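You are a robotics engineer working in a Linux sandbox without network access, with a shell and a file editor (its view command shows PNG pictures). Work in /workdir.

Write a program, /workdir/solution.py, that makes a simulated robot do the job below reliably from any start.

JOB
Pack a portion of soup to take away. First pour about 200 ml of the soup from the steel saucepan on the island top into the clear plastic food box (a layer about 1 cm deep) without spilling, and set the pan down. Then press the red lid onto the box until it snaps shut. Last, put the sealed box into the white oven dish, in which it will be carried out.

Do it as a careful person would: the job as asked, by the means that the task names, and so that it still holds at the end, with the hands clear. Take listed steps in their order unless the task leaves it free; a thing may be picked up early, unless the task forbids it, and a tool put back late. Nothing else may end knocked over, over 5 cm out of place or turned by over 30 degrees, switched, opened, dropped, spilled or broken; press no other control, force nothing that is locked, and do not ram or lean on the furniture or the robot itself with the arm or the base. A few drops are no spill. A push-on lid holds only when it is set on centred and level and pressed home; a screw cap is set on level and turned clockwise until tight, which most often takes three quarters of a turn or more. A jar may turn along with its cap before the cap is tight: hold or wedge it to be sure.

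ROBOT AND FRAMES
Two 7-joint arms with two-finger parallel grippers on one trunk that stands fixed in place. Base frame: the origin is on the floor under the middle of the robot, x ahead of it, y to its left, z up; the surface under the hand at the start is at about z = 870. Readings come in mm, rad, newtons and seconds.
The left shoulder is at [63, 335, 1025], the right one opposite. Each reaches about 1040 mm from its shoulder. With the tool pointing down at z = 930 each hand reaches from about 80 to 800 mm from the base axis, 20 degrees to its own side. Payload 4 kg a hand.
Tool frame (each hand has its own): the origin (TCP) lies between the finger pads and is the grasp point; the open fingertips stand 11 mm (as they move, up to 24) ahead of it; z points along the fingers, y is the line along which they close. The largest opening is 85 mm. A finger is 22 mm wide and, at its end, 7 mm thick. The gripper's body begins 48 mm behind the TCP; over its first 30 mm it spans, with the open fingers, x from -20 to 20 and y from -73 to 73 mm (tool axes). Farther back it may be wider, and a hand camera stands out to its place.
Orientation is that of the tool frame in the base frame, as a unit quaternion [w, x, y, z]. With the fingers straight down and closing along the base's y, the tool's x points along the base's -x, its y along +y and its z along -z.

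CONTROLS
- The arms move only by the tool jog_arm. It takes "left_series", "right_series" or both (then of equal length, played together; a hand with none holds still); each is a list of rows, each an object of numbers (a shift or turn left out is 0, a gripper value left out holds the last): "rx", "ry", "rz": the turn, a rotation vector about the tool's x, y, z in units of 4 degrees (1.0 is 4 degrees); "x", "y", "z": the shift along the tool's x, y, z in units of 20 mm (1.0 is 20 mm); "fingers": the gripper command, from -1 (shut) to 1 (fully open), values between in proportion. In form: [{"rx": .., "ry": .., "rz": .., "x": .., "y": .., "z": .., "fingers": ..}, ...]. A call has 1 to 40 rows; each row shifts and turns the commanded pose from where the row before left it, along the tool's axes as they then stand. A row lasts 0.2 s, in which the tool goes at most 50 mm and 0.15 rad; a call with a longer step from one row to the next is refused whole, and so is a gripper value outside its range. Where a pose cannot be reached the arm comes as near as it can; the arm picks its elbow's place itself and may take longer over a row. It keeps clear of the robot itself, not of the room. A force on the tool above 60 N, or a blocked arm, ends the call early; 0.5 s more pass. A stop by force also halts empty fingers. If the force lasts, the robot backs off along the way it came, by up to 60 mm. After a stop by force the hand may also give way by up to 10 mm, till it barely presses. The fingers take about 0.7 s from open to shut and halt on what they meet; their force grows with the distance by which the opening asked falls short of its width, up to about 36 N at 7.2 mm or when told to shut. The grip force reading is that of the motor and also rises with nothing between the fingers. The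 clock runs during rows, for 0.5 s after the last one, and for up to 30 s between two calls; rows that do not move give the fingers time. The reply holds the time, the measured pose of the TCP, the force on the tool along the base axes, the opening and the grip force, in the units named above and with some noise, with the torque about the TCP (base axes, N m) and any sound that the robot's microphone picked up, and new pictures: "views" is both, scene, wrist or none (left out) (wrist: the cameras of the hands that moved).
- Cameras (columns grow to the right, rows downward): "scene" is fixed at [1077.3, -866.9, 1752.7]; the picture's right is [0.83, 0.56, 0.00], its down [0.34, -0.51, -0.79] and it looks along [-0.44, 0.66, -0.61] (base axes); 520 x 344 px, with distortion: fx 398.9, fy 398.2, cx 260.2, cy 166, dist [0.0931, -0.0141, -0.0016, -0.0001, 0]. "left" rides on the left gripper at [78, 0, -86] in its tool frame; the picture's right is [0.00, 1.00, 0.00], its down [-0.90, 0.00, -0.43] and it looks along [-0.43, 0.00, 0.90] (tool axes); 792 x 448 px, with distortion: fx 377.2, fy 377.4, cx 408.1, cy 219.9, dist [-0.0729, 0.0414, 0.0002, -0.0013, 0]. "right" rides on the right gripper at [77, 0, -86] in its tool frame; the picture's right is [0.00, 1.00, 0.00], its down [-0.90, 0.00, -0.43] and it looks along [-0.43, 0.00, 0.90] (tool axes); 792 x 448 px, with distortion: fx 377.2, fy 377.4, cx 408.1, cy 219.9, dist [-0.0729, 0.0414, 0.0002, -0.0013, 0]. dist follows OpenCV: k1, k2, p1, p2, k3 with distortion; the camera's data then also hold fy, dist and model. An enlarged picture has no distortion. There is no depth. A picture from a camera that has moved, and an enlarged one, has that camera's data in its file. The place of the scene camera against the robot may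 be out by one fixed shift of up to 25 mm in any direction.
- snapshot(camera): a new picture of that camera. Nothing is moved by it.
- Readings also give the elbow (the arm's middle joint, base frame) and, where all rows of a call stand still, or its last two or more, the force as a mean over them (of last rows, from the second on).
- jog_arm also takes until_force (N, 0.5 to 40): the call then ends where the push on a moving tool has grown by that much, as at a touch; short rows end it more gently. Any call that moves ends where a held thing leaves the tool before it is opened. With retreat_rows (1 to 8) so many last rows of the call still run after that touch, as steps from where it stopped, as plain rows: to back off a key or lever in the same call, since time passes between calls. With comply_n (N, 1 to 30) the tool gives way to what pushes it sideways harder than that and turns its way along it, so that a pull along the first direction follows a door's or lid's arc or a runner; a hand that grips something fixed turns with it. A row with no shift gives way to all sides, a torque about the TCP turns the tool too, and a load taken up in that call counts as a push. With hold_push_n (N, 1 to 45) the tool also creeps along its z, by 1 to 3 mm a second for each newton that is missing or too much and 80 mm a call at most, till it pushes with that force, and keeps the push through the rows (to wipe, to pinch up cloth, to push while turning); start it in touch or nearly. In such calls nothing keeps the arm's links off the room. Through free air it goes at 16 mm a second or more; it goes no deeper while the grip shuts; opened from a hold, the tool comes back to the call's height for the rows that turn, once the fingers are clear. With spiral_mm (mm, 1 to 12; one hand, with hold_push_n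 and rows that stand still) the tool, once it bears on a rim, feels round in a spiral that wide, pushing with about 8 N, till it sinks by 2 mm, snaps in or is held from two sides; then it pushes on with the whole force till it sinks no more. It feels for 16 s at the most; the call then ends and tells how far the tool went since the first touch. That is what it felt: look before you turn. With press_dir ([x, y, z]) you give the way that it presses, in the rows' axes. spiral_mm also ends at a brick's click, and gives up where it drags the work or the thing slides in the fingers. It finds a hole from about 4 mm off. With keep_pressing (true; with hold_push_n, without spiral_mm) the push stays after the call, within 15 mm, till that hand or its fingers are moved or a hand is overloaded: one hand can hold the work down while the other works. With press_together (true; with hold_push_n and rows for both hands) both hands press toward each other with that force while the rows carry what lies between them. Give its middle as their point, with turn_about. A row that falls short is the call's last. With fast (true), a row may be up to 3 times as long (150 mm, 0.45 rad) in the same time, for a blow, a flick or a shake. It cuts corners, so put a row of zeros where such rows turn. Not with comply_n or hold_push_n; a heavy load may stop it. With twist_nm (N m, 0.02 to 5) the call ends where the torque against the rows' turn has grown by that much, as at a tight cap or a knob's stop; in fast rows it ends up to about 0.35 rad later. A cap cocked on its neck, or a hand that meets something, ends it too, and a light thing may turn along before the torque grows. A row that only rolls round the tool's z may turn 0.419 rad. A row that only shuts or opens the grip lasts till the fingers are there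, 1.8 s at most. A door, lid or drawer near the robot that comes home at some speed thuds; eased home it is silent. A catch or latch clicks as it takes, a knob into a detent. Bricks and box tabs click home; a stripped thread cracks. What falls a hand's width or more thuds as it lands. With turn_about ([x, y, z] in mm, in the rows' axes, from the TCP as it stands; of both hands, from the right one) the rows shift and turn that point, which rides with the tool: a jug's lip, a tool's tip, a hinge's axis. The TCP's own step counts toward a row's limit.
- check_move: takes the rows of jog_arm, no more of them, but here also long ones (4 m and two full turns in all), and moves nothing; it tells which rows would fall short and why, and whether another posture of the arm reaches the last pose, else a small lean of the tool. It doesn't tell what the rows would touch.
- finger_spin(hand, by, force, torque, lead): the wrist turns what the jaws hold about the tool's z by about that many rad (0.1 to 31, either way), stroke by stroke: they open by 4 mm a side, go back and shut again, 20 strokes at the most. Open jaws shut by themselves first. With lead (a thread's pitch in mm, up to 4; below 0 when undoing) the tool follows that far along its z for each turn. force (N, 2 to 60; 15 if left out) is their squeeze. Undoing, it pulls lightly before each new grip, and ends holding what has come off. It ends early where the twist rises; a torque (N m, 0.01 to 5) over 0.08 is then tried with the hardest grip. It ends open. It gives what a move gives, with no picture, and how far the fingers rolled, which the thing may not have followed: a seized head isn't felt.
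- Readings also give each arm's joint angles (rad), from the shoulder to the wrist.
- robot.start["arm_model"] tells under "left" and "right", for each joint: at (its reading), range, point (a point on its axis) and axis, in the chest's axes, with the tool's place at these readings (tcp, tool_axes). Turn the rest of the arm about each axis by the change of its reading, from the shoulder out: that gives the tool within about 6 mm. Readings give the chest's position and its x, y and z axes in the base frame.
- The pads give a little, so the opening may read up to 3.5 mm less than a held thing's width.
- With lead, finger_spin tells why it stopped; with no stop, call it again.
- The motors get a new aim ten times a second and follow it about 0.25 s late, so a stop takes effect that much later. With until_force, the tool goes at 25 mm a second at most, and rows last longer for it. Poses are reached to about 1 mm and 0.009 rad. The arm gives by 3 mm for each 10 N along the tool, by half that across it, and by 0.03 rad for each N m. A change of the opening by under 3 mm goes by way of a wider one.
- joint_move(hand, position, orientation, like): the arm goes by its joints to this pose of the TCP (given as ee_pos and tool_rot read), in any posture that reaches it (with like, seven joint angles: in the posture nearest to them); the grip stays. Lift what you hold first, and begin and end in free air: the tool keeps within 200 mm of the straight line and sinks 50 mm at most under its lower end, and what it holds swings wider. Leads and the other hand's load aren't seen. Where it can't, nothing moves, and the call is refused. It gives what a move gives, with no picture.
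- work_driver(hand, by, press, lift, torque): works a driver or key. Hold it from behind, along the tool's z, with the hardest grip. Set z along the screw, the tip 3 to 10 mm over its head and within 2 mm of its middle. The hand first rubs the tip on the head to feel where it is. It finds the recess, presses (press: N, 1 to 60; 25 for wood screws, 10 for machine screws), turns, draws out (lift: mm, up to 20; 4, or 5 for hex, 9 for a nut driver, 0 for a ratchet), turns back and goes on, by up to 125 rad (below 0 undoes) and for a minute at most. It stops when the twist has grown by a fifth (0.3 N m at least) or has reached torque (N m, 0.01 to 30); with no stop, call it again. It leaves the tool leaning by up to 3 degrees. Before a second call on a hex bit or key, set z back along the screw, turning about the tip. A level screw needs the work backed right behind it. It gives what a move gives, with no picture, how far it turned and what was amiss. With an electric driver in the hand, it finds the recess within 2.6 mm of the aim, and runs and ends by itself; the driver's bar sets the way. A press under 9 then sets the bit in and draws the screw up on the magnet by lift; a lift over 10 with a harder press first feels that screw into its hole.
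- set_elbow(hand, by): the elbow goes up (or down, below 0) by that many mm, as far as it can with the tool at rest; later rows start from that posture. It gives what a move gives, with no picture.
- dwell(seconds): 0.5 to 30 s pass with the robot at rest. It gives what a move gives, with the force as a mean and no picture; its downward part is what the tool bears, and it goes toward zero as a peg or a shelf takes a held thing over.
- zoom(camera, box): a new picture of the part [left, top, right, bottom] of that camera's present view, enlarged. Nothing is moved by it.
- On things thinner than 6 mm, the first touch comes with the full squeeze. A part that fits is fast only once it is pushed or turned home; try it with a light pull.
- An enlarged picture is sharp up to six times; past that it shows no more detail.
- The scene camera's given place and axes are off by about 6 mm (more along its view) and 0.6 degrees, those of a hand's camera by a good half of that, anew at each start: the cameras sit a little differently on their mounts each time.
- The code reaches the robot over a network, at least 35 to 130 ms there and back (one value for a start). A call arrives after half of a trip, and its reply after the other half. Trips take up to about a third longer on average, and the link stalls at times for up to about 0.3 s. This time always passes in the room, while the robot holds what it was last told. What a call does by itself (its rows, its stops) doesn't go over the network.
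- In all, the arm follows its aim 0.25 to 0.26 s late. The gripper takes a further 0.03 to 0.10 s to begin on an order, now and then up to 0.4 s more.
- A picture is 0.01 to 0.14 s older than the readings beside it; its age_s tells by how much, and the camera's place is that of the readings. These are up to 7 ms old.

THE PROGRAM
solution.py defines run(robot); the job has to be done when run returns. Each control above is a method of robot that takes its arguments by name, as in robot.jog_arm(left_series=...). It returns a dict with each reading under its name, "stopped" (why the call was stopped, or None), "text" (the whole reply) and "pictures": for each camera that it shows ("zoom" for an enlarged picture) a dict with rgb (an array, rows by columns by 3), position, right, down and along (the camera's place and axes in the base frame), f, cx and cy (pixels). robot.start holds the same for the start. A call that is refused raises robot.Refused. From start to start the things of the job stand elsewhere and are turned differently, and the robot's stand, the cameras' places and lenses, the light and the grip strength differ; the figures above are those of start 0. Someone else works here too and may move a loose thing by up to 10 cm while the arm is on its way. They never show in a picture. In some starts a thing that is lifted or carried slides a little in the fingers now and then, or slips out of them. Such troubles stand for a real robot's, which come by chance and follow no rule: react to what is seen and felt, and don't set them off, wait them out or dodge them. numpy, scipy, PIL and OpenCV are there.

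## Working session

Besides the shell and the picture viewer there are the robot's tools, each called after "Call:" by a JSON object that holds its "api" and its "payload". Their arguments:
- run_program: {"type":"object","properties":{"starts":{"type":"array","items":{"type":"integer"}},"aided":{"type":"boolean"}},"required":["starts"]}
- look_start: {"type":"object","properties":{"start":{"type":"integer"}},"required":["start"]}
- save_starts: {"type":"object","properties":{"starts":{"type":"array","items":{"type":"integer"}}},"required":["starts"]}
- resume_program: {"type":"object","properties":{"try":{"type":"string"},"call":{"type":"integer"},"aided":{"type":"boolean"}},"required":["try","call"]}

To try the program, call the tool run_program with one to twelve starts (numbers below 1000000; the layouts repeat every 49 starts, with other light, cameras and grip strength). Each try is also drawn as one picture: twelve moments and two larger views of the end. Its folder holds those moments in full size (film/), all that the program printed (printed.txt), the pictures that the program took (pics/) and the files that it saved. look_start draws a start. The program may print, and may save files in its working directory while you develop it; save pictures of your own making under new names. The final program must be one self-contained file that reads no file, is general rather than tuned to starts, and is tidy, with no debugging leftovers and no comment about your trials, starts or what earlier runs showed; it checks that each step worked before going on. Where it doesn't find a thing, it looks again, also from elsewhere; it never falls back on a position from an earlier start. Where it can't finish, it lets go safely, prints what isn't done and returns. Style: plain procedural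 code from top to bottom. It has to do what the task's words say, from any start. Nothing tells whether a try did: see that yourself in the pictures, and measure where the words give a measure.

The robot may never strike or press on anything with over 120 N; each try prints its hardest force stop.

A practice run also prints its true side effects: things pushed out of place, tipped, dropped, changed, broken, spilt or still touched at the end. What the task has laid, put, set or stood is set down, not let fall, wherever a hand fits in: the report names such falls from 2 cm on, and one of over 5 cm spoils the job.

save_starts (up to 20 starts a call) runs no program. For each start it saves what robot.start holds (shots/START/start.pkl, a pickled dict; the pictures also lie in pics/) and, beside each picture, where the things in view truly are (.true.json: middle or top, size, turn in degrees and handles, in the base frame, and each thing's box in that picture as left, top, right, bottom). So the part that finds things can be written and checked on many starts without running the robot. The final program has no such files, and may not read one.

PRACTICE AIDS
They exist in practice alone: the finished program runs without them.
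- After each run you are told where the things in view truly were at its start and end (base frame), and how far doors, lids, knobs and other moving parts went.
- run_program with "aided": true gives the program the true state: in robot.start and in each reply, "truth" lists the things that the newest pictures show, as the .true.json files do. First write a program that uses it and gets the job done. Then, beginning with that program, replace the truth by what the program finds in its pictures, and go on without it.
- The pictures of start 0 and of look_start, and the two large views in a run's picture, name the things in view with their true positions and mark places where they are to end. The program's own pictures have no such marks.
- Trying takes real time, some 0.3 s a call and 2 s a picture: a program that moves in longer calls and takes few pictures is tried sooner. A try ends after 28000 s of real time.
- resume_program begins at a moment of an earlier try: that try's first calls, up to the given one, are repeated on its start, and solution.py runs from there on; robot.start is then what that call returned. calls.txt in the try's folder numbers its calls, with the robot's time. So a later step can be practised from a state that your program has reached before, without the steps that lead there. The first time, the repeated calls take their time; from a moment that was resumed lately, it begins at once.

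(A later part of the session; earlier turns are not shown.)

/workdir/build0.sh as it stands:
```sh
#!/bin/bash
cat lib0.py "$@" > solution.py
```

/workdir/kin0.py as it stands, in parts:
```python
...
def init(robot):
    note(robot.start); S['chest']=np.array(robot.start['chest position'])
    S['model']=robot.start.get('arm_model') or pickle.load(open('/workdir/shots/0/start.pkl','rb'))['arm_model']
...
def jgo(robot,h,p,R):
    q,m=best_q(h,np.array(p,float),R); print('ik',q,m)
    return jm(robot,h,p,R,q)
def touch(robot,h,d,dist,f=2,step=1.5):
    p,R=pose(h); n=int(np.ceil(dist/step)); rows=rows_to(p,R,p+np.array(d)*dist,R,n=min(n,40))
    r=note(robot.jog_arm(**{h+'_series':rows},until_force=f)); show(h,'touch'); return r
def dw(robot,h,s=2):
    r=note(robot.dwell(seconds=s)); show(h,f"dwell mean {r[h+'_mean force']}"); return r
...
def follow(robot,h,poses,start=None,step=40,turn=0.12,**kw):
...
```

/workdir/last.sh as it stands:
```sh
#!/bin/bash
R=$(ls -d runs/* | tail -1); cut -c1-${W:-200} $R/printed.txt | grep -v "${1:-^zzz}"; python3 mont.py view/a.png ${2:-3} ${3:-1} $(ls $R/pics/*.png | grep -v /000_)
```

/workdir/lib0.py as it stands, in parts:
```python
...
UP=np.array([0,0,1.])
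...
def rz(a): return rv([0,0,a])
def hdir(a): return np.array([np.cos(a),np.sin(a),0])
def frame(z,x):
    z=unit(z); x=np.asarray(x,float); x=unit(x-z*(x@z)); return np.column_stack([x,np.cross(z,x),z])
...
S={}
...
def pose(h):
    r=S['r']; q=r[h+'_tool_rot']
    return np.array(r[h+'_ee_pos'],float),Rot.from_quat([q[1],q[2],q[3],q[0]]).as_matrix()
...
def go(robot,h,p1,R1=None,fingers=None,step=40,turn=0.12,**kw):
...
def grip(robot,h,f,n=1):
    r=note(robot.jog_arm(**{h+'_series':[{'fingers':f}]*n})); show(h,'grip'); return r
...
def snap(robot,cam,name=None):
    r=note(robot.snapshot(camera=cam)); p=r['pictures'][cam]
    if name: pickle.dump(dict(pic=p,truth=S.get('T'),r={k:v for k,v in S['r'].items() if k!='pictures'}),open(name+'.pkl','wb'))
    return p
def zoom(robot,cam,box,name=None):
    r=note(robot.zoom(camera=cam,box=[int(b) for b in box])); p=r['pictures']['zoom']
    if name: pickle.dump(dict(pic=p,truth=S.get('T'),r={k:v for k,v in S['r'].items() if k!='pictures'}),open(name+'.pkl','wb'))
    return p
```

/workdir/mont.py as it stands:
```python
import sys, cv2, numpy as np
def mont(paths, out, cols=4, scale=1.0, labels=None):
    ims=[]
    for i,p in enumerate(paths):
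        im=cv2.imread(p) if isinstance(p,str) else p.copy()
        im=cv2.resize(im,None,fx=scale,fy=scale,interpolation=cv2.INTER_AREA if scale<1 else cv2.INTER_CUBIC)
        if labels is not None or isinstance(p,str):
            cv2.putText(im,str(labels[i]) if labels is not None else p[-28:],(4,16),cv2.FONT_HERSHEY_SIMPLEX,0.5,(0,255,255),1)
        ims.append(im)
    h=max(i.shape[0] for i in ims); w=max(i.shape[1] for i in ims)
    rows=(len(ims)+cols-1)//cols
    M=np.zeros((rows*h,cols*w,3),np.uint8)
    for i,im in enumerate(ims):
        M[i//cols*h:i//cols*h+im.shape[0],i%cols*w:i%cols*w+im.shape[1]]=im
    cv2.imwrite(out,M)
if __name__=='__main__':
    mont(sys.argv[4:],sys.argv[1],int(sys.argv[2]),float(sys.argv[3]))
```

```bash
cd /workdir; ./last.sh "^go" 4 0.65 | grep -E "TRUE|^[0-9]|STOP|dwell" | cut -c1-140; tail -1 $(ls -d runs/* | tail -1)/calls.txt
```

```text
dwell mean [2.19, 1.37, 0.4] t=14.0 right p=[ 443.9 -483.2  947.7] z=[ 0.5   0.52 -0.69] x=[0.48 0.49 0.73] F=[1.8, 1.5, -0.5] M=[0.0, 0.04,
dwell mean [0.11, 0.04, -12.05] t=18.4 right p=[ 443.4 -484.   991.6] z=[ 0.51  0.52 -0.69] x=[0.48 0.49 0.72] F=[-0.2, 0.1, -12.3] M=[-1.1,
   TRUE saucepan [479.0, -448.0, 960.0] yaw -134.0 tilt 1 [906.0, 1013.0] [[403.0, -525.0, 999.0]]
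dwell mean [0.06, 0.11, -12.04] t=28.9 right p=[ 522.2 -254.5 1024. ] z=[-0.    0.73 -0.69] x=[0.01 0.69 0.73] F=[0.6, 0.2, -11.5] M=[-1.44,
   TRUE food box [510.0, 47.0, 900.0] yaw -89.0 tilt 0 [870.0, 931.0] None
   TRUE food box [502.0, 107.0, 900.0] yaw -91.0 tilt 0 [870.0, 931.0] None
30 [-11.7, -11.87, -11.88] [-0.9, 0.01, 0.01] err [0.8  0.45 0.05] [-0.14  0.12  0.41] None
   TRUE saucepan [510.0, -159.0, 1052.0] yaw -90.0 tilt 38 [908.0, 1197.0] [[510.0, -223.0, 1148.0]]
34 [-11.36, -11.2, -10.93] [-0.71, -0.01, 0.0] err [1.3  0.12 0.25] [0.18 0.23 0.41] None
37 [-10.67, -10.67, -10.65] [-0.66, 0.02, 0.0] err [-0.3   0.67 -0.36] [0.34 0.18 0.15] None
39 [-10.21, -10.01, -9.93] [-0.59, 0.04, 0.0] err [-0.6  -0.25  0.43] [0.39 0.19 0.15] None
   TRUE saucepan [509.0, -152.0, 1073.0] yaw -90.0 tilt 47 [915.0, 1232.0] [[509.0, -201.0, 1178.0]]
   TRUE saucepan [509.0, -152.0, 1073.0] yaw -90.0 tilt 47 [915.0, 1232.0] [[509.0, -201.0, 1178.0]]
dwell mean [0.05, 0.03, -9.95] t=86.4 right p=[ 508.2 -195.4 1016. ] z=[ 0.    0.72 -0.69] x=[0.01 0.69 0.72] F=[0.0, 0.3, -9.7] M=[-1.13, 0
dwell mean [0.31, 0.34, -0.32] t=96.7 right p=[ 445.5 -483.9  960.4] z=[ 0.54  0.56 -0.63] x=[0.44 0.45 0.78] F=[0.3, 0.5, 0.9] M=[-0.11, 0.
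   TRUE saucepan [481.0, -447.0, 919.0] yaw -134.0 tilt 0 [870.0, 967.0] [[405.0, -526.0, 955.0]]
48 100.1 s zoom
```

View /workdir/view/a.png

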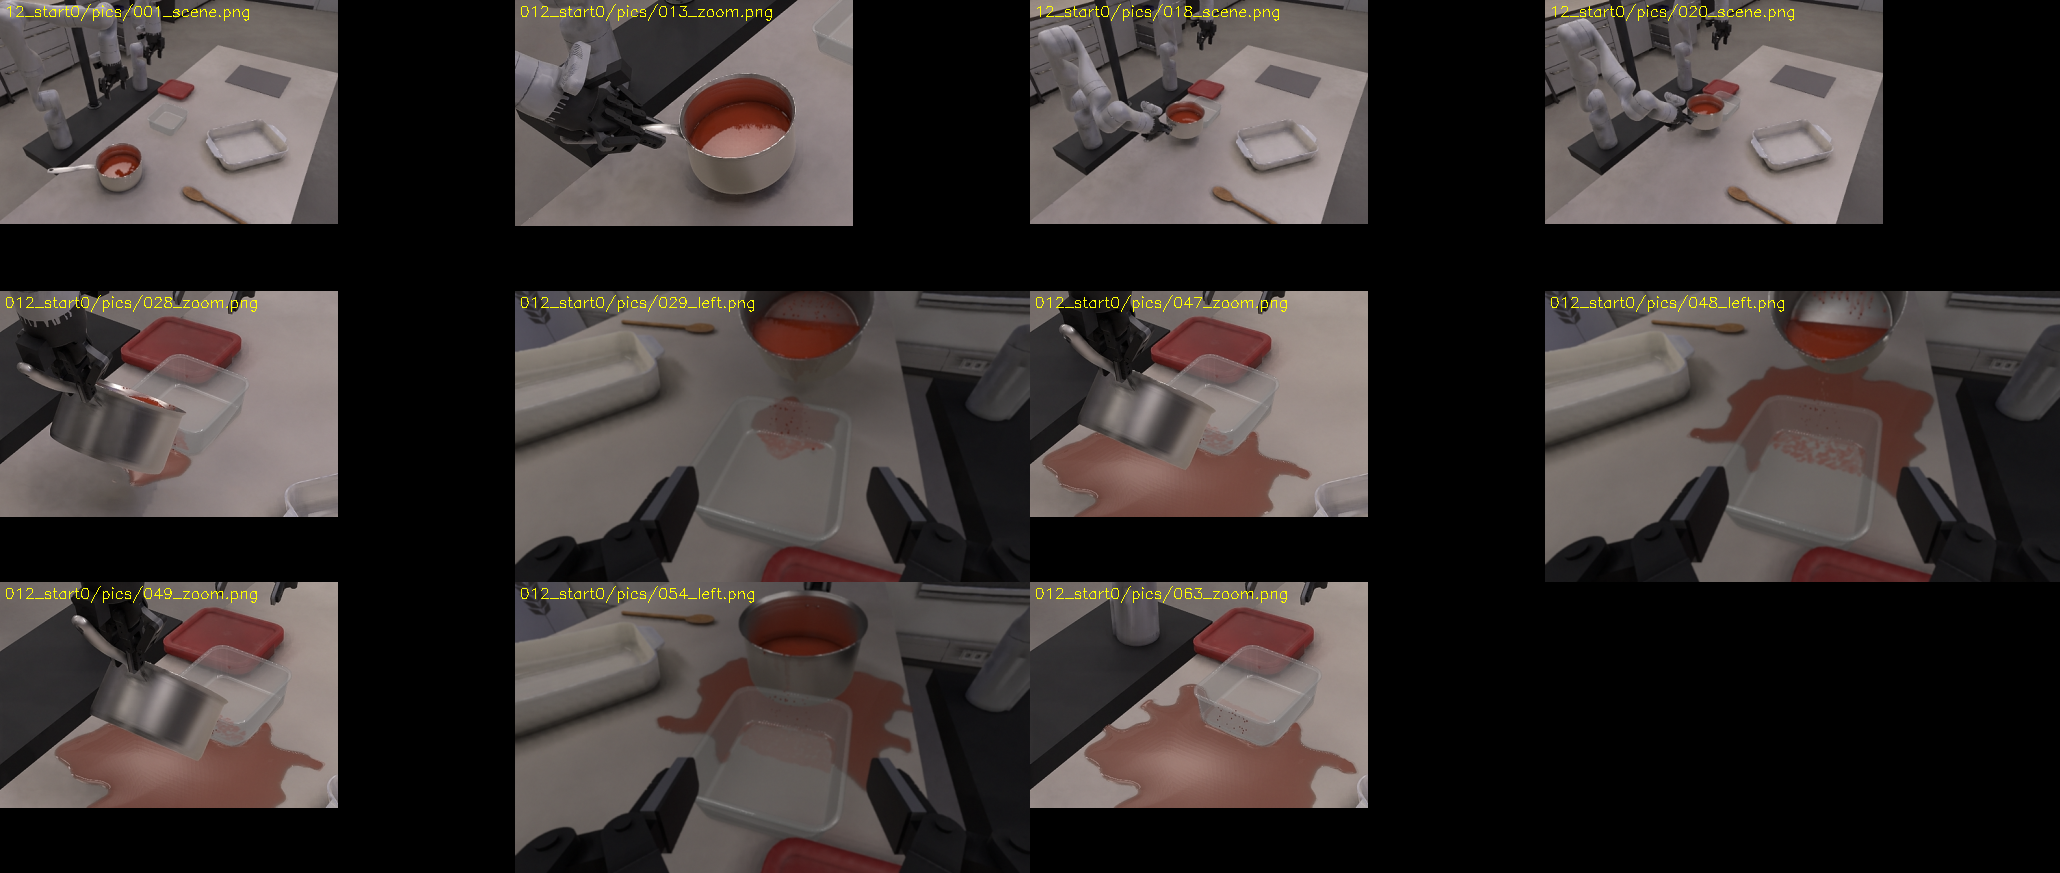

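```bash
cd /workdir; cat > e7.py <<'E'
def rel(robot,tag):
    snap(robot,'right'); t=S['T']['saucepan']; p,R=pose('right'); r=S['r']
    c=np.array(t['centre']); h=np.array(t['handles'][0]); v=h-c
    print(f"REL {tag:10s} t={r['time']:.1f} tilt {t['tilt']} {np.degrees(np.arctan2(v[2],np.hypot(v[0],v[1])))-18.3:.1f} toolpitch {np.degrees(np.arcsin(-R[2,2])):.1f} handle in tool {R.T@(h-p)} centre {R.T@(c-p)} w {r['right_gripper_width']} g {r['right_finger_force']}")
def run(robot):
    init(robot); T=S['T']
    go(robot,'left',pose('left')[0]+[0,200,0])
    for a,r0 in [(43,135),(38,130),(48,130),(40,150)]:
        snap(robot,'scene')
        pan=np.array(T['saucepan']['centre']); u=hdir(np.radians(T['saucepan']['yaw'])); c=pan-83*u; c[2]=870
        print('REL ---',a,r0)
        a=np.radians(a)
        g=c+r0*u+[0,0,82]; R=frame(-u*np.cos(a)-UP*np.sin(a),UP)
        jgo(robot,'right',g+[0,0,130],R); go(robot,'right',g+[0,0,15],R,fingers=0); touch(robot,'right',[0,0,-1],40); grip(robot,'right',-1); dw(robot,'right',1)
        p,R=pose('right'); rel(robot,'gripped')
        go(robot,'right',p+[0,0,45],step=8); rel(robot,'lifted')
        dw(robot,'right',20); rel(robot,'20 s')
        go(robot,'right',pose('right')[0]+[0,0,40],step=15); rel(robot,'up')
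        p1,R1=pose('right')
        follow(robot,'right',[(p1+[0,100,0],rz(0.5)@R1)],step=15,turn=0.06); rel(robot,'side')
        follow(robot,'right',[(p1,R1)],step=15,turn=0.06); rel(robot,'back')
        dw(robot,'right',20); rel(robot,'20 s')
        go(robot,'right',p+[0,0,40],R,step=10); go(robot,'right',p,R,step=5); grip(robot,'right',0); go(robot,'right',p+[0,0,120],R)
E
./build0.sh kin0.py e7.py
```

```text
(no output)
```

Call:
{"api": "run_program", "payload": {"starts": [0], "aided": true}}

```text
start 0: the program ran to its end; ended at 269 s after 93 calls; force stops 0; side effects: none; picture: runs/013_start0/film.png
truly, at the start (base frame, mm): saucepan middle [480.0, -446.0, 919.0], turned -134.0 degrees; food box middle [522.0, -12.0, 900.0], turned -88.0 degrees; oven dish middle [909.0, 31.0, 900.0], turned -129.0 degrees; lid middle [390.0, 270.0, 883.0], turned 180.0 degrees
truly, at the end (base frame, mm): saucepan middle [468.0, -503.0, 919.0], turned -119.0 degrees; food box middle [522.0, -12.0, 900.0], turned -88.0 degrees; oven dish middle [909.0, 31.0, 900.0], turned -129.0 degrees; lid middle [390.0, 270.0, 883.0], turned 180.0 degrees
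e
dwell mean [0.72, -0.51, 0.15] t=216.1 right p=[ 419.6 -495.8  952.8] z=[ 0.56  0.52 -0.65] x=[0.47 0.44 0.76] F=[1.6, -0.4, 0.1] M=[0.1, 0.07, -0.03] w=21.4 g=35.2 stop=None
REL gripped    t=216.1 tilt 0 -0.0 toolpitch 40.2 handle in tool [-26.09  -0.22 -34.28] centre [16.75  0.24 72.19] w 21.4 g 35.2
go err=3.6,2.1 t=218.0 right p=[ 419.1 -496.6  994.3] z=[ 0.54  0.5  -0.67] x=[0.49 0.46 0.74] F=[-0.7, 1.3, -9.5] M=[-0.88, 0.85, 0.0] w=20.7 g=36.3 stop=None
REL lifted     t=218.0 tilt 8 8.6 toolpitch 42.3 handle in tool [-30.71   0.33 -31.83] centre [-0.15  0.14 79.05] w 20.7 g 36.3
dwell mean [-0.02, -0.37, -10.16] t=238.7 right p=[ 419.1 -496.6  994.1] z=[ 0.54  0.5  -0.67] x=[0.49 0.46 0.74] F=[-0.2, -0.4, -9.8] M=[-0.83, 0.85, -0.01] w=20.7 g=35.6 stop=None
REL 20 s       t=238.7 tilt 8 8.1 toolpitch 42.2 handle in tool [-31.24   0.41 -31.36] centre [-0.16  0.03 78.92] w 20.7 g 35.6
go err=5.1,2.0 t=240.1 right p=[ 417.5 -497.6 1038.8] z=[ 0.56  0.52 -0.65] x=[0.47 0.44 0.76] F=[0.2, -1.0, -1.1] M=[0.01, 0.0, -0.02] w=0.1 g=15.6 stop=None
REL up         t=240.1 tilt 0 -0.0 toolpitch 40.2 handle in tool [-110.59   61.74   -0.93] centre [-70.21  32.62 102.58] w 0.1 g 15.6
STOP stopped in row 2 (right hand): the held thing left the tool; the commanded pose is now the measured one
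REL side       t=241.0 tilt 0 -0.0 toolpitch 40.1 handle in tool [-110.83   63.01   -2.17] centre [-70.68  33.89 101.43] w 0.1 g 28.9
REL back       t=241.9 tilt 0 -0.0 toolpitch 40.1 handle in tool [-109.8    62.16   -1.23] centre [-69.57  32.69 102.25] w 0.1 g 28.9
dwell mean [0.04, 0.0, 0.02] t=262.6 right p=[ 417.1 -497.4 1038. ] z=[ 0.56  0.52 -0.64] x=[0.47 0.44 0.76] F=[0.5, 0.7, 0.5] M=[0.01, 0.0, 0.0] w=0.1 g=28.5 stop=None
REL 20 s       t=262.6 tilt 0 -0.0 toolpitch 40.1 handle in tool [-109.84   62.23   -1.28] centre [-69.61  32.76 102.19] w 0.1 g 28.5
go err=0.4,0.4 t=264.4 right p=[ 419.6 -495.5  992.5] z=[ 0.55  0.52 -0.65] x=[0.48 0.44 0.76] F=[-0.7, 0.1, -0.3] M=[0.02, 0.0, 0.0] w=0.1 g=29.4 stop=None
go err=0.9,0.2 t=266.8 right p=[ 420.2 -495.4  953.3] z=[ 0.56  0.52 -0.64] x=[0.47 0.44 0.77] F=[0.4, -0.1, -0.6] M=[0.02, -0.01, -0.05] w=0.1 g=29.1 stop=None
grip t=268.0 right p=[ 420.  -495.1  953.5] z=[ 0.56  0.53 -0.64] x=[0.47 0.44 0.77] F=[-0.4, 1.6, 0.7] M=[0.03, 0.01, 0.03] w=42.9 g=0.0 stop=None
go err=2.1,0.0 t=269.1 right p=[ 418.9 -497.6 1073.7] z=[ 0.56  0.52 -0.65] x=[0.47 0.44 0.76] F=[0.0, 0.0, 0.5] M=[-0.04, 0.0, 0.02] w=42.9 g=0.1 stop=None
```

```bash
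cd /workdir; grep -E "REL|STOP" $(ls -d runs/* | tail -1)/printed.txt
```

```text
REL --- 43 135
REL gripped    t=13.3 tilt 0 -0.0 toolpitch 43.1 handle in tool [-33.59  -0.49 -46.43] centre [14.54  0.02 57.68] w 20.2 g 35.2
REL lifted     t=15.3 tilt 4 4.7 toolpitch 44.5 handle in tool [-34.72   0.17 -45.9 ] centre [ 7.51  0.89 61.3 ] w 20.1 g 35.7
REL 20 s       t=36.0 tilt 3 3.2 toolpitch 43.2 handle in tool [-35.17   0.13 -45.47] centre [ 7.34  0.29 61.12] w 20.1 g 35.7
REL up         t=38.0 tilt 3 3.5 toolpitch 43.2 handle in tool [-35.33  -0.44 -45.49] centre [ 6.93  0.45 62.28] w 20.1 g 36.2
REL side       t=40.8 tilt 8 8.1 toolpitch 43.7 handle in tool [-39.33  -0.03 -43.57] centre [-5.25  0.56 65.83] w 19.6 g 35.5
REL back       t=43.5 tilt 7 6.9 toolpitch 42.8 handle in tool [-38.5   -0.57 -44.05] centre [-3.78  0.01 65.52] w 19.6 g 35.9
REL 20 s       t=64.1 tilt 7 6.8 toolpitch 42.6 handle in tool [-38.88   0.33 -43.99] centre [-4.03  0.12 66.19] w 19.6 g 35.8
REL --- 38 130
REL gripped    t=78.6 tilt 0 -0.0 toolpitch 38.1 handle in tool [-39.56   0.71 -49.04] centre [-0.75  0.07 58.89] w 20.2 g 35.3
REL lifted     t=80.7 tilt 2 2.1 toolpitch 38.8 handle in tool [-39.58   0.61 -49.38] centre [-3.38  1.08 59.47] w 20.2 g 35.7
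REL 20 s       t=101.3 tilt 3 3.6 toolpitch 37.7 handle in tool [-41.91   0.21 -48.42] centre [-10.54  -0.6   62.35] w 20.2 g 35.8
REL up         t=103.3 tilt 3 3.5 toolpitch 37.7 handle in tool [-41.47  -0.15 -48.5 ] centre [-9.65 -0.27 62.84] w 20.2 g 35.8
REL side       t=105.8 tilt 3 3.7 toolpitch 37.6 handle in tool [-41.81   0.11 -47.99] centre [-10.98   0.28  62.41] w 20.2 g 35.7
REL back       t=108.4 tilt 4 3.6 toolpitch 38.0 handle in tool [-41.62  -0.24 -49.16] centre [-9.7   0.27 61.45] w 20.2 g 36.0
REL 20 s       t=129.2 tilt 4 4.1 toolpitch 38.2 handle in tool [-42.22  -0.06 -48.58] centre [-10.69   0.45  62.54] w 20.2 g 36.0
REL --- 48 130
REL gripped    t=148.4 tilt 0 -0.0 toolpitch 48.1 handle in tool [-35.4   -0.24 -53.65] centre [21.65  0.16 45.89] w 21.4 g 33.4
REL lifted     t=151.0 tilt 3 3.0 toolpitch 48.5 handle in tool [-35.94  -0.14 -53.73] centre [16.71  0.25 48.99] w 20.2 g 34.7
REL 20 s       t=171.6 tilt 2 2.0 toolpitch 48.1 handle in tool [-36.18   0.19 -53.07] centre [17.59  0.04 49.  ] w 20.2 g 34.7
REL up         t=172.9 tilt 2 2.6 toolpitch 48.1 handle in tool [-35.55  -0.38 -53.58] centre [17.03  0.19 48.78] w 20.2 g 35.2
REL side       t=175.5 tilt 2 1.9 toolpitch 47.7 handle in tool [-36.72   0.14 -53.95] centre [16.59  0.49 48.63] w 20.2 g 34.1
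REL back       t=178.8 tilt 3 2.6 toolpitch 48.4 handle in tool [-35.98  -0.11 -52.98] centre [17.13  0.2  49.07] w 20.2 g 34.7
REL 20 s       t=199.5 tilt 3 2.6 toolpitch 48.3 handle in tool [-36.25   0.65 -52.87] centre [16.8   0.27 49.21] w 20.2 g 35.5
REL --- 40 150
REL gripped    t=216.1 tilt 0 -0.0 toolpitch 40.2 handle in tool [-26.09  -0.22 -34.28] centre [16.75  0.24 72.19] w 21.4 g 35.2
REL lifted     t=218.0 tilt 8 8.6 toolpitch 42.3 handle in tool [-30.71   0.33 -31.83] centre [-0.15  0.14 79.05] w 20.7 g 36.3
REL 20 s       t=238.7 tilt 8 8.1 toolpitch 42.2 handle in tool [-31.24   0.41 -31.36] centre [-0.16  0.03 78.92] w 20.7 g 35.6
REL up         t=240.1 tilt 0 -0.0 toolpitch 40.2 handle in tool [-110.59   61.74   -0.93] centre [-70.21  32.62 102.58] w 0.1 g 15.6
STOP stopped in row 2 (right hand): the held thing left the tool; the commanded pose is now the measured one
REL side       t=241.0 tilt 0 -0.0 toolpitch 40.1 handle in tool [-110.83   63.01   -2.17] centre [-70.68  33.89 101.43] w 0.1 g 28.9
REL back       t=241.9 tilt 0 -0.0 toolpitch 40.1 handle in tool [-109.8    62.16   -1.23] centre [-69.57  32.69 102.25] w 0.1 g 28.9
REL 20 s       t=262.6 tilt 0 -0.0 toolpitch 40.1 handle in tool [-109.84   62.23   -1.28] centre [-69.61  32.76 102.19] w 0.1 g 28.5
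```

```bash
cd /workdir; python3 - <<'E'
s=open('e7.py').read()
s=s.replace("[(43,135),(38,130),(48,130),(40,150)]","[(53,122),(57,120),(61,120),(66,120)]")
s=s.replace("go(robot,'right',g+[0,0,15],R,fingers=0); touch(robot,'right',[0,0,-1],40)","go(robot,'right',g+[0,0,-5],R,fingers=0.3); touch(robot,'right',[0,0,-1],50)")
s=s.replace("dw(robot,'right',20); rel(robot,'20 s')","dw(robot,'right',5); rel(robot,'5 s')")
s=s.replace("rel(robot,'back')","rel(robot,'back'); zoom(robot,'scene',[85,185,205,265])")
open('e7.py','w').write(s)
E
./build0.sh kin0.py e7.py
```

```text
(no output)
```

Call:
{"api": "run_program", "payload": {"starts": [0], "aided": true}}

```text
start 0: the program ran to its end; ended at 156 s after 97 calls; force stops 0; side effects: none; picture: runs/014_start0/film.png
truly, at the start (base frame, mm): saucepan middle [480.0, -446.0, 919.0], turned -134.0 degrees; food box middle [522.0, -12.0, 900.0], turned -88.0 degrees; oven dish middle [909.0, 31.0, 900.0], turned -129.0 degrees; lid middle [390.0, 270.0, 883.0], turned 180.0 degrees
truly, at the end (base frame, mm): saucepan middle [472.0, -457.0, 919.0], turned -136.0 degrees; food box middle [522.0, -12.0, 900.0], turned -88.0 degrees; oven dish middle [909.0, 31.0, 900.0], turned -129.0 degrees; lid middle [390.0, 270.0, 883.0], turned 180.0 degrees
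[ 0.29  0.29 -0.91] x=[0.65 0.64 0.41] F=[0.6, 0.7, -0.1] M=[-0.07, -0.05, 0.15] w=22.6 g=26.3 stop=None
dwell mean [0.17, -0.09, 0.24] t=127.6 right p=[ 448.8 -479.7  919.6] z=[ 0.29  0.29 -0.91] x=[0.65 0.64 0.41] F=[-0.1, -0.2, 0.6] M=[-0.02, -0.07, 0.15] w=22.6 g=26.2 stop=None
REL gripped    t=127.6 tilt 0 -0.1 toolpitch 66.0 handle in tool [-51.55   0.64 -61.71] centre [33.93 -0.54 15.76] w 22.6 g 26.2
go err=1.0,0.2 t=129.5 right p=[ 448.1 -480.3  965. ] z=[ 0.28  0.29 -0.91] x=[0.65 0.64 0.4 ] F=[0.5, 0.8, -6.9] M=[-0.05, 0.1, 0.0] w=22.0 g=26.8 stop=None
REL lifted     t=129.5 tilt 11 11.5 toolpitch 66.2 handle in tool [-47.63  -0.1  -66.9 ] centre [20.6  -1.07 25.48] w 22.0 g 26.8
dwell mean [0.04, 0.16, -5.69] t=135.1 right p=[ 448.1 -480.4  964.9] z=[ 0.29  0.29 -0.91] x=[0.65 0.64 0.41] F=[-0.2, 0.5, -5.6] M=[-0.02, 0.0, 0.01] w=22.0 g=26.3 stop=None
REL 5 s        t=135.1 tilt 11 11.3 toolpitch 65.9 handle in tool [-47.84   0.48 -67.48] centre [20.58 -1.12 25.52] w 22.0 g 26.3
go err=0.7,2.1 t=136.5 right p=[ 447.6 -480.4 1005.4] z=[ 0.27  0.26 -0.93] x=[0.66 0.65 0.37] F=[-0.4, -0.1, -12.0] M=[-0.8, 0.82, 0.0] w=22.8 g=25.4 stop=None
REL up         t=136.5 tilt 16 16.6 toolpitch 68.0 handle in tool [-46.3    0.33 -68.93] centre [16.87 -0.12 27.73] w 22.8 g 25.4
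REL side       t=139.7 tilt 15 14.7 toolpitch 65.8 handle in tool [-45.94   0.47 -69.04] centre [16.9  -0.17 28.18] w 22.8 g 26.4
REL back       t=142.2 tilt 17 17.2 toolpitch 68.5 handle in tool [-46.29   0.25 -68.72] centre [16.69 -0.49 28.06] w 22.8 g 25.8
dwell mean [0.09, 0.02, -12.08] t=147.9 right p=[ 446.  -480.  1005.5] z=[ 0.26  0.26 -0.93] x=[0.66 0.65 0.37] F=[0.6, 0.4, -11.6] M=[-0.84, 0.76, -0.02] w=22.8 g=26.3 stop=None
REL 5 s        t=147.9 tilt 17 17.4 toolpitch 68.4 handle in tool [-45.61   0.6  -69.16] centre [16.48 -0.23 27.5 ] w 22.8 g 26.3
go err=3.2,2.9 t=149.6 right p=[ 449.3 -480.6  962.6] z=[ 0.32  0.32 -0.89] x=[0.64 0.62 0.45] F=[-2.8, -1.3, -1.4] M=[0.22, -0.25, -0.04] w=22.4 g=25.8 stop=None
go err=2.7,0.5 t=152.2 right p=[ 446.8 -481.1  920.7] z=[ 0.28  0.29 -0.92] x=[0.65 0.65 0.4 ] F=[-2.3, -3.0, 0.6] M=[0.14, -0.41, -0.14] w=22.4 g=25.8 stop=None
grip t=154.8 right p=[ 445.5 -482.1  921.9] z=[ 0.3   0.31 -0.9 ] x=[0.64 0.64 0.43] F=[-0.4, 0.2, -0.9] M=[-0.03, 0.0, -0.01] w=43.4 g=0.0 stop=None
go err=5.0,0.4 t=156.0 right p=[ 450.6 -479.2 1035. ] z=[ 0.29  0.29 -0.91] x=[0.65 0.64 0.41] F=[0.2, 0.3, 0.3] M=[-0.02, -0.01, 0.02] w=43.4 g=0.0 stop=None
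```

```bash
cd /workdir; R=$(ls -d runs/* | tail -1); grep -E "REL|STOP|touch" $R/printed.txt | cut -c1-150; python3 mont.py view/a.png 4 0.9 $R/pics/*zoom.png
```

```text
REL --- 53 122
touch t=10.8 right p=[ 452.1 -474.6  928.9] z=[ 0.42  0.44 -0.8 ] x=[0.56 0.57 0.6 ] F=[0.1, -0.1, -0.4] M=[-0.02, -0.02, -0.02] w=55.1 g=0.1 stop=sto
REL gripped    t=13.5 tilt 0 -0.0 toolpitch 53.0 handle in tool [-39.57   0.02 -62.33] centre [25.79  0.89 31.92] w 23.7 g 25.6
REL lifted     t=15.8 tilt 2 2.6 toolpitch 53.3 handle in tool [-39.94  -0.04 -62.73] centre [21.71  0.25 34.41] w 23.2 g 26.1
REL 5 s        t=21.5 tilt 2 2.6 toolpitch 53.3 handle in tool [-39.99   0.01 -62.81] centre [21.74  0.33 34.26] w 23.2 g 26.0
REL up         t=22.7 tilt 2 2.1 toolpitch 53.0 handle in tool [-39.93  -0.29 -62.08] centre [21.92 -0.05 34.51] w 23.2 g 26.3
REL side       t=25.2 tilt 2 2.0 toolpitch 52.9 handle in tool [-39.94  -0.42 -62.28] centre [22.07 -0.17 34.73] w 23.2 g 26.3
REL back       t=28.4 tilt 5 4.7 toolpitch 53.2 handle in tool [-40.4    0.07 -61.14] centre [17.66 -0.75 38.42] w 21.7 g 31.5
REL 5 s        t=34.1 tilt 5 4.7 toolpitch 53.2 handle in tool [-40.46  -0.07 -61.06] centre [17.6  -0.89 38.5 ] w 21.7 g 31.8
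REL --- 57 120
touch t=49.3 right p=[ 452.6 -476.3  924.8] z=[ 0.38  0.39 -0.84] x=[0.58 0.6  0.55] F=[-0.2, 0.3, -0.2] M=[0.02, -0.02, 0.02] w=55.2 g=0.1 stop=stopp
REL gripped    t=52.2 tilt 0 -0.0 toolpitch 57.0 handle in tool [-43.74   0.24 -64.32] centre [27.99 -0.56 25.22] w 23.8 g 26.0
REL lifted     t=54.1 tilt 7 6.9 toolpitch 58.1 handle in tool [-43.31  -0.03 -64.77] centre [19.06 -0.67 31.77] w 22.7 g 26.4
REL 5 s        t=59.8 tilt 6 6.3 toolpitch 57.1 handle in tool [-42.78  -0.26 -66.03] centre [19.05 -0.96 31.14] w 22.7 g 26.0
REL up         t=61.2 tilt 6 6.3 toolpitch 57.1 handle in tool [-43.26  -0.28 -65.53] centre [18.54 -0.75 31.65] w 22.7 g 25.9
REL side       t=64.4 tilt 6 5.7 toolpitch 56.9 handle in tool [-44.22  -0.13 -65.69] centre [18.75 -0.56 31.43] w 22.7 g 26.3
REL back       t=67.0 tilt 7 6.5 toolpitch 57.4 handle in tool [-43.09   0.84 -65.82] centre [18.67 -0.39 30.71] w 22.7 g 26.6
REL 5 s        t=72.7 tilt 6 6.3 toolpitch 57.0 handle in tool [-43.19  -0.52 -65.79] centre [18.4  -0.02 31.53] w 22.7 g 26.0
REL --- 61 120
touch t=86.8 right p=[ 451.7 -477.8  922.3] z=[ 0.34  0.35 -0.87] x=[0.61 0.63 0.49] F=[0.2, 0.3, 0.8] M=[0.02, 0.0, -0.03] w=54.9 g=0.1 stop=stopped 
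REL gripped    t=89.7 tilt 0 -0.0 toolpitch 61.0 handle in tool [-47.69  -0.23 -63.74] centre [30.07  0.1  20.58] w 23.4 g 26.3
REL lifted     t=91.6 tilt 11 11.3 toolpitch 62.6 handle in tool [-45.27   0.27 -68.33] centre [17.62  0.76 28.52] w 22.9 g 26.3
REL 5 s        t=97.2 tilt 11 11.3 toolpitch 62.5 handle in tool [-44.85  -0.49 -68.15] centre [17.84 -0.22 28.81] w 22.9 g 26.2
REL up         t=98.5 tilt 12 12.1 toolpitch 63.1 handle in tool [-44.97  -0.17 -67.72] centre [17.15  0.04 28.75] w 22.9 g 26.0
REL side       t=100.9 tilt 10 10.3 toolpitch 61.0 handle in tool [-44.71  -0.19 -67.92] centre [17.03 -0.31 29.07] w 22.9 g 26.1
REL back       t=104.2 tilt 12 12.1 toolpitch 63.3 handle in tool [-45.19  -0.01 -67.73] centre [17.22 -0.14 28.59] w 22.9 g 26.4
REL 5 s        t=109.9 tilt 12 12.1 toolpitch 63.3 handle in tool [-45.04  -0.22 -67.54] centre [17.37 -0.35 28.78] w 22.9 g 25.3
REL --- 66 120
touch t=124.7 right p=[ 448.7 -479.6  919.5] z=[ 0.29  0.29 -0.91] x=[0.65 0.64 0.41] F=[-0.4, 0.5, -0.5] M=[-0.02, 0.02, 0.03] w=55.1 g=0.1 stop=stop
REL gripped    t=127.6 tilt 0 -0.1 toolpitch 66.0 handle in tool [-51.55   0.64 -61.71] centre [33.93 -0.54 15.76] w 22.6 g 26.2
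REL lifted     t=129.5 tilt 11 11.5 toolpitch 66.2 handle in tool [-47.63  -0.1  -66.9 ] centre [20.6  -1.07 25.48] w 22.0 g 26.8
REL 5 s        t=135.1 tilt 11 11.3 toolpitch 65.9 handle in tool [-47.84   0.48 -67.48] centre [20.58 -1.12 25.52] w 22.0 g 26.3
REL up         t=136.5 tilt 16 16.6 toolpitch 68.0 handle in tool [-46.3    0.33 -68.93] centre [16.87 -0.12 27.73] w 22.8 g 25.4
REL side       t=139.7 tilt 15 14.7 toolpitch 65.8 handle in tool [-45.94   0.47 -69.04] centre [16.9  -0.17 28.18] w 22.8 g 26.4
REL back       t=142.2 tilt 17 17.2 toolpitch 68.5 handle in tool [-46.29   0.25 -68.72] centre [16.69 -0.49 28.06] w 22.8 g 25.8
REL 5 s        t=147.9 tilt 17 17.4 toolpitch 68.4 handle in tool [-45.61   0.6  -69.16] centre [16.48 -0.23 27.5 ] w 22.8 g 26.3
```

View /workdir/view/a.png

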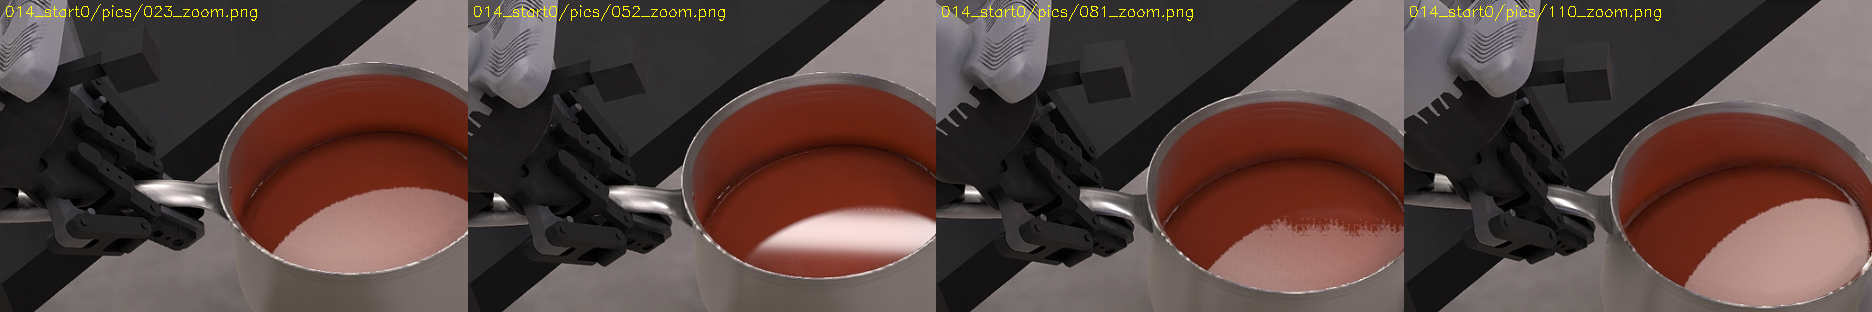

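```bash
cd /workdir; cat > e8.py <<'E'
def run(robot):
    init(robot)
    r=robot.jog_arm(left_series=[{'fingers':-1}]*8,right_series=[{'fingers':-1}]*8)
    r=robot.dwell(seconds=1)
    print(r['left_finger_force'],r['right_finger_force'],r['left_gripper_width'],r['right_gripper_width'],r['left_mean force'],r['right_mean force'])
E
./build0.sh kin0.py e8.py
```

```text
(no output)
```

Call:
{"api": "run_program", "payload": {"starts": [1,2,3,4,5,6,7,8], "aided": true}}

```text
start 1: the program ran to its end; ended at 4 s after 2 calls; force stops 0; side effects: none; picture: runs/015_start1/film.png
truly, at the start (base frame, mm): saucepan middle [504.0, -523.0, 919.0], turned -65.0 degrees; food box middle [355.0, -144.0, 900.0], turned 74.0 degrees; oven dish middle [843.0, -1.0, 900.0], turned -54.0 degrees; lid middle [340.0, 220.0, 883.0], turned 180.0 degrees
truly, at the end (base frame, mm): saucepan middle [504.0, -523.0, 919.0], turned -65.0 degrees; food box middle [355.0, -144.0, 900.0], turned 74.0 degrees; oven dish middle [843.0, -1.0, 900.0], turned -54.0 degrees; lid middle [340.0, 220.0, 883.0], turned 180.0 degrees
26.6 24.1 0.0 0.0 [0.14, -0.12, 0.09] [0.22, -0.15, -0.04]

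start 2: the program ran to its end; ended at 4 s after 2 calls; force stops 0; side effects: none; picture: runs/015_start2/film.png
truly, at the start (base frame, mm): saucepan middle [397.0, -564.0, 919.0], turned 178.0 degrees; food box middle [353.0, -113.0, 900.0], turned -174.0 degrees; oven dish middle [750.0, 97.0, 900.0], turned -11.0 degrees; lid middle [340.0, 270.0, 883.0], turned 180.0 degrees
truly, at the end (base frame, mm): saucepan middle [397.0, -564.0, 919.0], turned 178.0 degrees; food box middle [353.0, -113.0, 900.0], turned -174.0 degrees; oven dish middle [750.0, 97.0, 900.0], turned -11.0 degrees; lid middle [340.0, 270.0, 883.0], turned 180.0 degrees
16.2 14.4 0.0 0.0 [0.1, -0.24, 0.09] [-0.01, -0.1, -0.01]

start 3: the program ran to its end; ended at 5 s after 2 calls; force stops 0; side effects: none; picture: runs/015_start3/film.png
truly, at the start (base frame, mm): saucepan middle [490.0, -285.0, 919.0], turned 90.0 degrees; food box middle [520.0, 41.0, 900.0], turned -71.0 degrees; oven dish middle [984.0, 112.0, 900.0], turned 162.0 degrees; lid middle [440.0, 270.0, 883.0], turned 180.0 degrees
truly, at the end (base frame, mm): saucepan middle [490.0, -285.0, 919.0], turned 90.0 degrees; food box middle [520.0, 41.0, 900.0], turned -71.0 degrees; oven dish middle [984.0, 112.0, 900.0], turned 162.0 degrees; lid middle [440.0, 270.0, 883.0], turned 180.0 degrees
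23.8 21.7 0.0 0.0 [0.07, 0.1, 0.21] [0.19, 0.27, -0.1]

start 4: the program ran to its end; ended at 4 s after 2 calls; force stops 0; side effects: none; picture: runs/015_start4/film.png
truly, at the start (base frame, mm): saucepan middle [612.0, -237.0, 919.0], turned 94.0 degrees; food box middle [351.0, -111.0, 900.0], turned -100.0 degrees; oven dish middle [821.0, 216.0, 900.0], turned 65.0 degrees; lid middle [340.0, 270.0, 883.0], turned 180.0 degrees
truly, at the end (base frame, mm): saucepan middle [612.0, -237.0, 919.0], turned 94.0 degrees; food box middle [351.0, -111.0, 900.0], turned -100.0 degrees; oven dish middle [821.0, 216.0, 900.0], turned 65.0 degrees; lid middle [340.0, 270.0, 883.0], turned 180.0 degrees
17.8 16.2 0.0 0.0 [0.1, 0.2, 0.0] [-0.07, -0.02, 0.0]

start 5: the program ran to its end; ended at 4 s after 2 calls; force stops 0; side effects: none; picture: runs/015_start5/film.png
truly, at the start (base frame, mm): saucepan middle [516.0, -492.0, 919.0], turned -66.0 degrees; food box middle [438.0, -155.0, 900.0], turned 74.0 degrees; oven dish middle [894.0, 33.0, 900.0], turned 29.0 degrees; lid middle [390.0, 320.0, 883.0], turned 180.0 degrees
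truly, at the end (base frame, mm): saucepan middle [516.0, -492.0, 919.0], turned -66.0 degrees; food box middle [438.0, -155.0, 900.0], turned 74.0 degrees; oven dish middle [894.0, 33.0, 900.0], turned 29.0 degrees; lid middle [390.0, 320.0, 883.0], turned 180.0 degrees
35.2 31.5 0.0 0.1 [0.12, -0.07, -0.05] [-0.23, 0.1, 0.06]

start 6: the program ran to its end; ended at 4 s after 2 calls; force stops 0; side effects: none; picture: runs/015_start6/film.png
truly, at the start (base frame, mm): saucepan middle [505.0, -433.0, 919.0], turned 26.0 degrees; food box middle [496.0, 39.0, 900.0], turned -23.0 degrees; oven dish middle [849.0, 142.0, 900.0], turned -6.0 degrees; lid middle [390.0, 270.0, 883.0], turned 180.0 degrees
truly, at the end (base frame, mm): saucepan middle [505.0, -433.0, 919.0], turned 26.0 degrees; food box middle [496.0, 39.0, 900.0], turned -23.0 degrees; oven dish middle [849.0, 142.0, 900.0], turned -6.0 degrees; lid middle [390.0, 270.0, 883.0], turned 180.0 degrees
28.3 25.7 0.0 0.0 [-0.15, 0.09, 0.19] [0.08, 0.19, 0.37]

start 7: the program ran to its end; ended at 4 s after 2 calls; force stops 0; side effects: none; picture: runs/015_start7/film.png
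truly, at the start (base frame, mm): saucepan middle [573.0, -510.0, 919.0], turned 7.0 degrees; food box middle [400.0, 78.0, 900.0], turned -110.0 degrees; oven dish middle [599.0, -164.0, 900.0], turned 178.0 degrees; lid middle [390.0, 320.0, 883.0], turned 180.0 degrees
truly, at the end (base frame, mm): saucepan middle [573.0, -510.0, 919.0], turned 7.0 degrees; food box middle [400.0, 78.0, 900.0], turned -110.0 degrees; oven dish middle [599.0, -164.0, 900.0], turned 178.0 degrees; lid middle [390.0, 320.0, 883.0], turned 180.0 degrees
36.0 32.7 0.0 0.0 [0.0, -0.05, -0.28] [-0.08, -0.09, -0.16]

start 8: the program ran to its end; ended at 4 s after 2 calls; force stops 0; side effects: none; picture: runs/015_start8/film.png
truly, at the start (base frame, mm): saucepan middle [616.0, -355.0, 919.0], turned 162.0 degrees; food box middle [474.0, -48.0, 900.0], turned 141.0 degrees; oven dish middle [977.0, 5.0, 900.0], turned -105.0 degrees; lid middle [390.0, 220.0, 883.0], turned 180.0 degrees
truly, at the end (base frame, mm): saucepan middle [616.0, -355.0, 919.0], turned 162.0 degrees; food box middle [474.0, -48.0, 900.0], turned 141.0 degrees; oven dish middle [977.0, 5.0, 900.0], turned -105.0 degrees; lid middle [390.0, 220.0, 883.0], turned 180.0 degrees
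32.0 28.4 0.2 0.0 [-0.26, 0.19, 0.21] [0.15, 0.06, -0.04]
```

```bash
cd /workdir; cat > e7.py <<'E'
def rel(robot,tag):
    snap(robot,'right'); t=S['T']['saucepan']; p,R=pose('right'); r=S['r']
    c=np.array(t['centre']); h=np.array(t['handles'][0]); v=h-c
    print(f"REL {tag:10s} t={r['time']:.1f} tilt {t['tilt']} {np.degrees(np.arctan2(v[2],np.hypot(v[0],v[1])))-18.3:.1f} toolpitch {np.degrees(np.arcsin(-R[2,2])):.1f} handle in tool {R.T@(h-p)} centre {R.T@(c-p)} w {r['right_gripper_width']} g {r['right_finger_force']} F {r['right_contact_force'][2]}")
def run(robot):
    init(robot); T=S['T']
    go(robot,'left',pose('left')[0]+[0,200,0])
    for a,r0 in [(57,120),(62,125),(0,0)]:
        snap(robot,'scene')
        pan=np.array(T['saucepan']['centre']); u=hdir(np.radians(T['saucepan']['yaw'])); c=pan-83*u; c[2]=870
        print('REL ---',a,r0)
        if a:
            a=np.radians(a)
            g=c+r0*u+[0,0,82]; R=frame(-u*np.cos(a)-UP*np.sin(a),UP)
            jgo(robot,'right',g+[0,0,130],R); go(robot,'right',g+[0,0,-5],R,fingers=0.3); touch(robot,'right',[0,0,-1],50)
        else:
            v=np.cross(UP,u); g=c+85*v+[0,0,97-22]; R=frame(-UP,u)
            jgo(robot,'right',g+[0,0,130],R); go(robot,'right',g,R,fingers=-0.3)
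        grip(robot,'right',-1); dw(robot,'right',1)
        p,R=pose('right'); rel(robot,'gripped')
        go(robot,'right',p+[0,0,45],step=8); rel(robot,'lifted')
        go(robot,'right',pose('right')[0]+[0,0,30],step=8); rel(robot,'up')
        dw(robot,'right',5); rel(robot,'5 s')
        p1,R1=pose('right')
        follow(robot,'right',[(p1+[60,0,0],rz(0.5)@R1)],step=15,turn=0.06); rel(robot,'side')
        follow(robot,'right',[(p1,R1)],step=15,turn=0.06); rel(robot,'back')
        dw(robot,'right',10); rel(robot,'10 s')
        go(robot,'right',p+[0,0,40],R,step=10); go(robot,'right',p,R,step=5); grip(robot,'right',0); go(robot,'right',p+[0,0,120],R)
E
./build0.sh kin0.py e7.py
```

```text
(no output)
```

Call:
{"api": "run_program", "payload": {"starts": [2], "aided": true}}

```text
start 2: the program ran to its end; ended at 136 s after 69 calls; force stops 0; side effects: none; picture: runs/016_start2/film.png
truly, at the start (base frame, mm): saucepan middle [397.0, -564.0, 919.0], turned 178.0 degrees; food box middle [353.0, -113.0, 900.0], turned -174.0 degrees; oven dish middle [750.0, 97.0, 900.0], turned -11.0 degrees; lid middle [340.0, 270.0, 883.0], turned 180.0 degrees
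truly, at the end (base frame, mm): saucepan middle [390.0, -561.0, 919.0], turned 173.0 degrees; food box middle [353.0, -113.0, 900.0], turned -174.0 degrees; oven dish middle [750.0, 97.0, 900.0], turned -11.0 degrees; lid middle [340.0, 270.0, 883.0], turned 180.0 degrees
 t=106.5 right p=[ 466.8 -655.4  991.3] z=[ 0.   -0.02 -1.  ] x=[-1.    0.05 -0.  ] F=[0.6, -0.1, -10.7] M=[-0.81, -0.01, -0.01] w=13.7 g=20.2 stop=None
REL lifted     t=106.5 tilt 18 -3.3 toolpitch 88.8 handle in tool [191.49  87.42  22.71] centre [80.82 74.55 53.47] w 13.7 g 20.2 F -10.7
go err=0.9,1.2 t=107.9 right p=[ 466.  -655.6 1021. ] z=[ 0.  0. -1.] x=[-1.    0.05  0.  ] F=[-1.0, -0.5, -8.7] M=[-0.5, 0.01, 0.06] w=15.5 g=20.2 stop=None
solution.py:122: RuntimeWarning: invalid value encountered in arcsin
  print(f"REL {tag:10s} t={r['time']:.1f} tilt {t['tilt']} {np.degrees(np.arctan2(v[2],np.hypot(v[0],v[1])))-18.3:.1f} toolpitch {np.degrees(np.arcsin(-R[2,2])):.1f} handle in tool {R.T@(h-p)} centre {R.T@(c-p)} w {r['right_gripper_width']} g {r['right_finger_force']} F {r['right_contact_force'][2]}")
REL up         t=107.9 tilt 28 -7.8 toolpitch nan handle in tool [186.72  86.01  60.  ] centre [75.47 64.77 81.  ] w 15.5 g 20.2 F -8.7
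dwell mean [-0.16, -1.55, -7.07] t=113.5 right p=[ 466.3 -655.3 1021.1] z=[-0.  0. -1.] x=[-1.    0.05  0.  ] F=[-0.4, -1.8, -7.2] M=[-0.5, 0.03, 0.02] w=15.5 g=20.0 stop=None
REL 5 s        t=113.5 tilt 28 -7.8 toolpitch 89.9 handle in tool [186.71  86.07  60.47] centre [75.46 64.61 81.25] w 15.5 g 20.0 F -7.2
REL side       t=116.1 tilt 25 -8.4 toolpitch 89.8 handle in tool [186.82  86.8   61.58] centre [74.64 66.67 81.82] w 13.4 g 20.1 F -8.9
REL back       t=118.5 tilt 26 -8.8 toolpitch 89.7 handle in tool [185.26  87.49  65.97] centre [73.15 66.48 84.62] w 13.1 g 20.0 F -6.8
dwell mean [0.57, -1.05, -6.87] t=129.1 right p=[ 466.4 -654.5 1021.4] z=[-0. -0. -1.] x=[-1.    0.04  0.  ] F=[1.1, -0.8, -6.3] M=[-0.38, -0.06, -0.02] w=13.1 g=19.9 stop=None
REL 10 s       t=129.1 tilt 26 -8.8 toolpitch 89.7 handle in tool [185.16  87.57  65.95] centre [73.05 66.51 84.55] w 13.1 g 19.9 F -6.3
go err=0.6,0.7 t=130.6 right p=[ 466.5 -653.6  985.4] z=[-0.01  0.03 -1.  ] x=[-1.    0.05  0.01] F=[0.9, -1.3, -3.8] M=[-0.09, 0.15, -0.04] w=7.1 g=19.7 stop=None
go err=10.8,1.3 t=133.1 right p=[ 466.9 -655.   955.7] z=[ 0.02  0.01 -1.  ] x=[-1.    0.05 -0.02] F=[-0.4, -1.9, 13.5] M=[0.51, -0.06, 0.2] w=8.4 g=19.9 stop=None
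grip t=135.2 right p=[ 466.8 -654.6  956.3] z=[ 0.02  0.03 -1.  ] x=[-1.    0.05 -0.02] F=[0.5, -0.2, -0.1] M=[0.01, 0.02, 0.0] w=42.6 g=0.0 stop=None
go err=12.1,1.3 t=136.3 right p=[ 466.7 -652.1 1053.1] z=[-0.01 -0.   -1.  ] x=[-1.    0.06  0.01] F=[-0.4, 0.5, -0.8] M=[-0.02, 0.0, 0.02] w=42.6 g=0.2 stop=None
```

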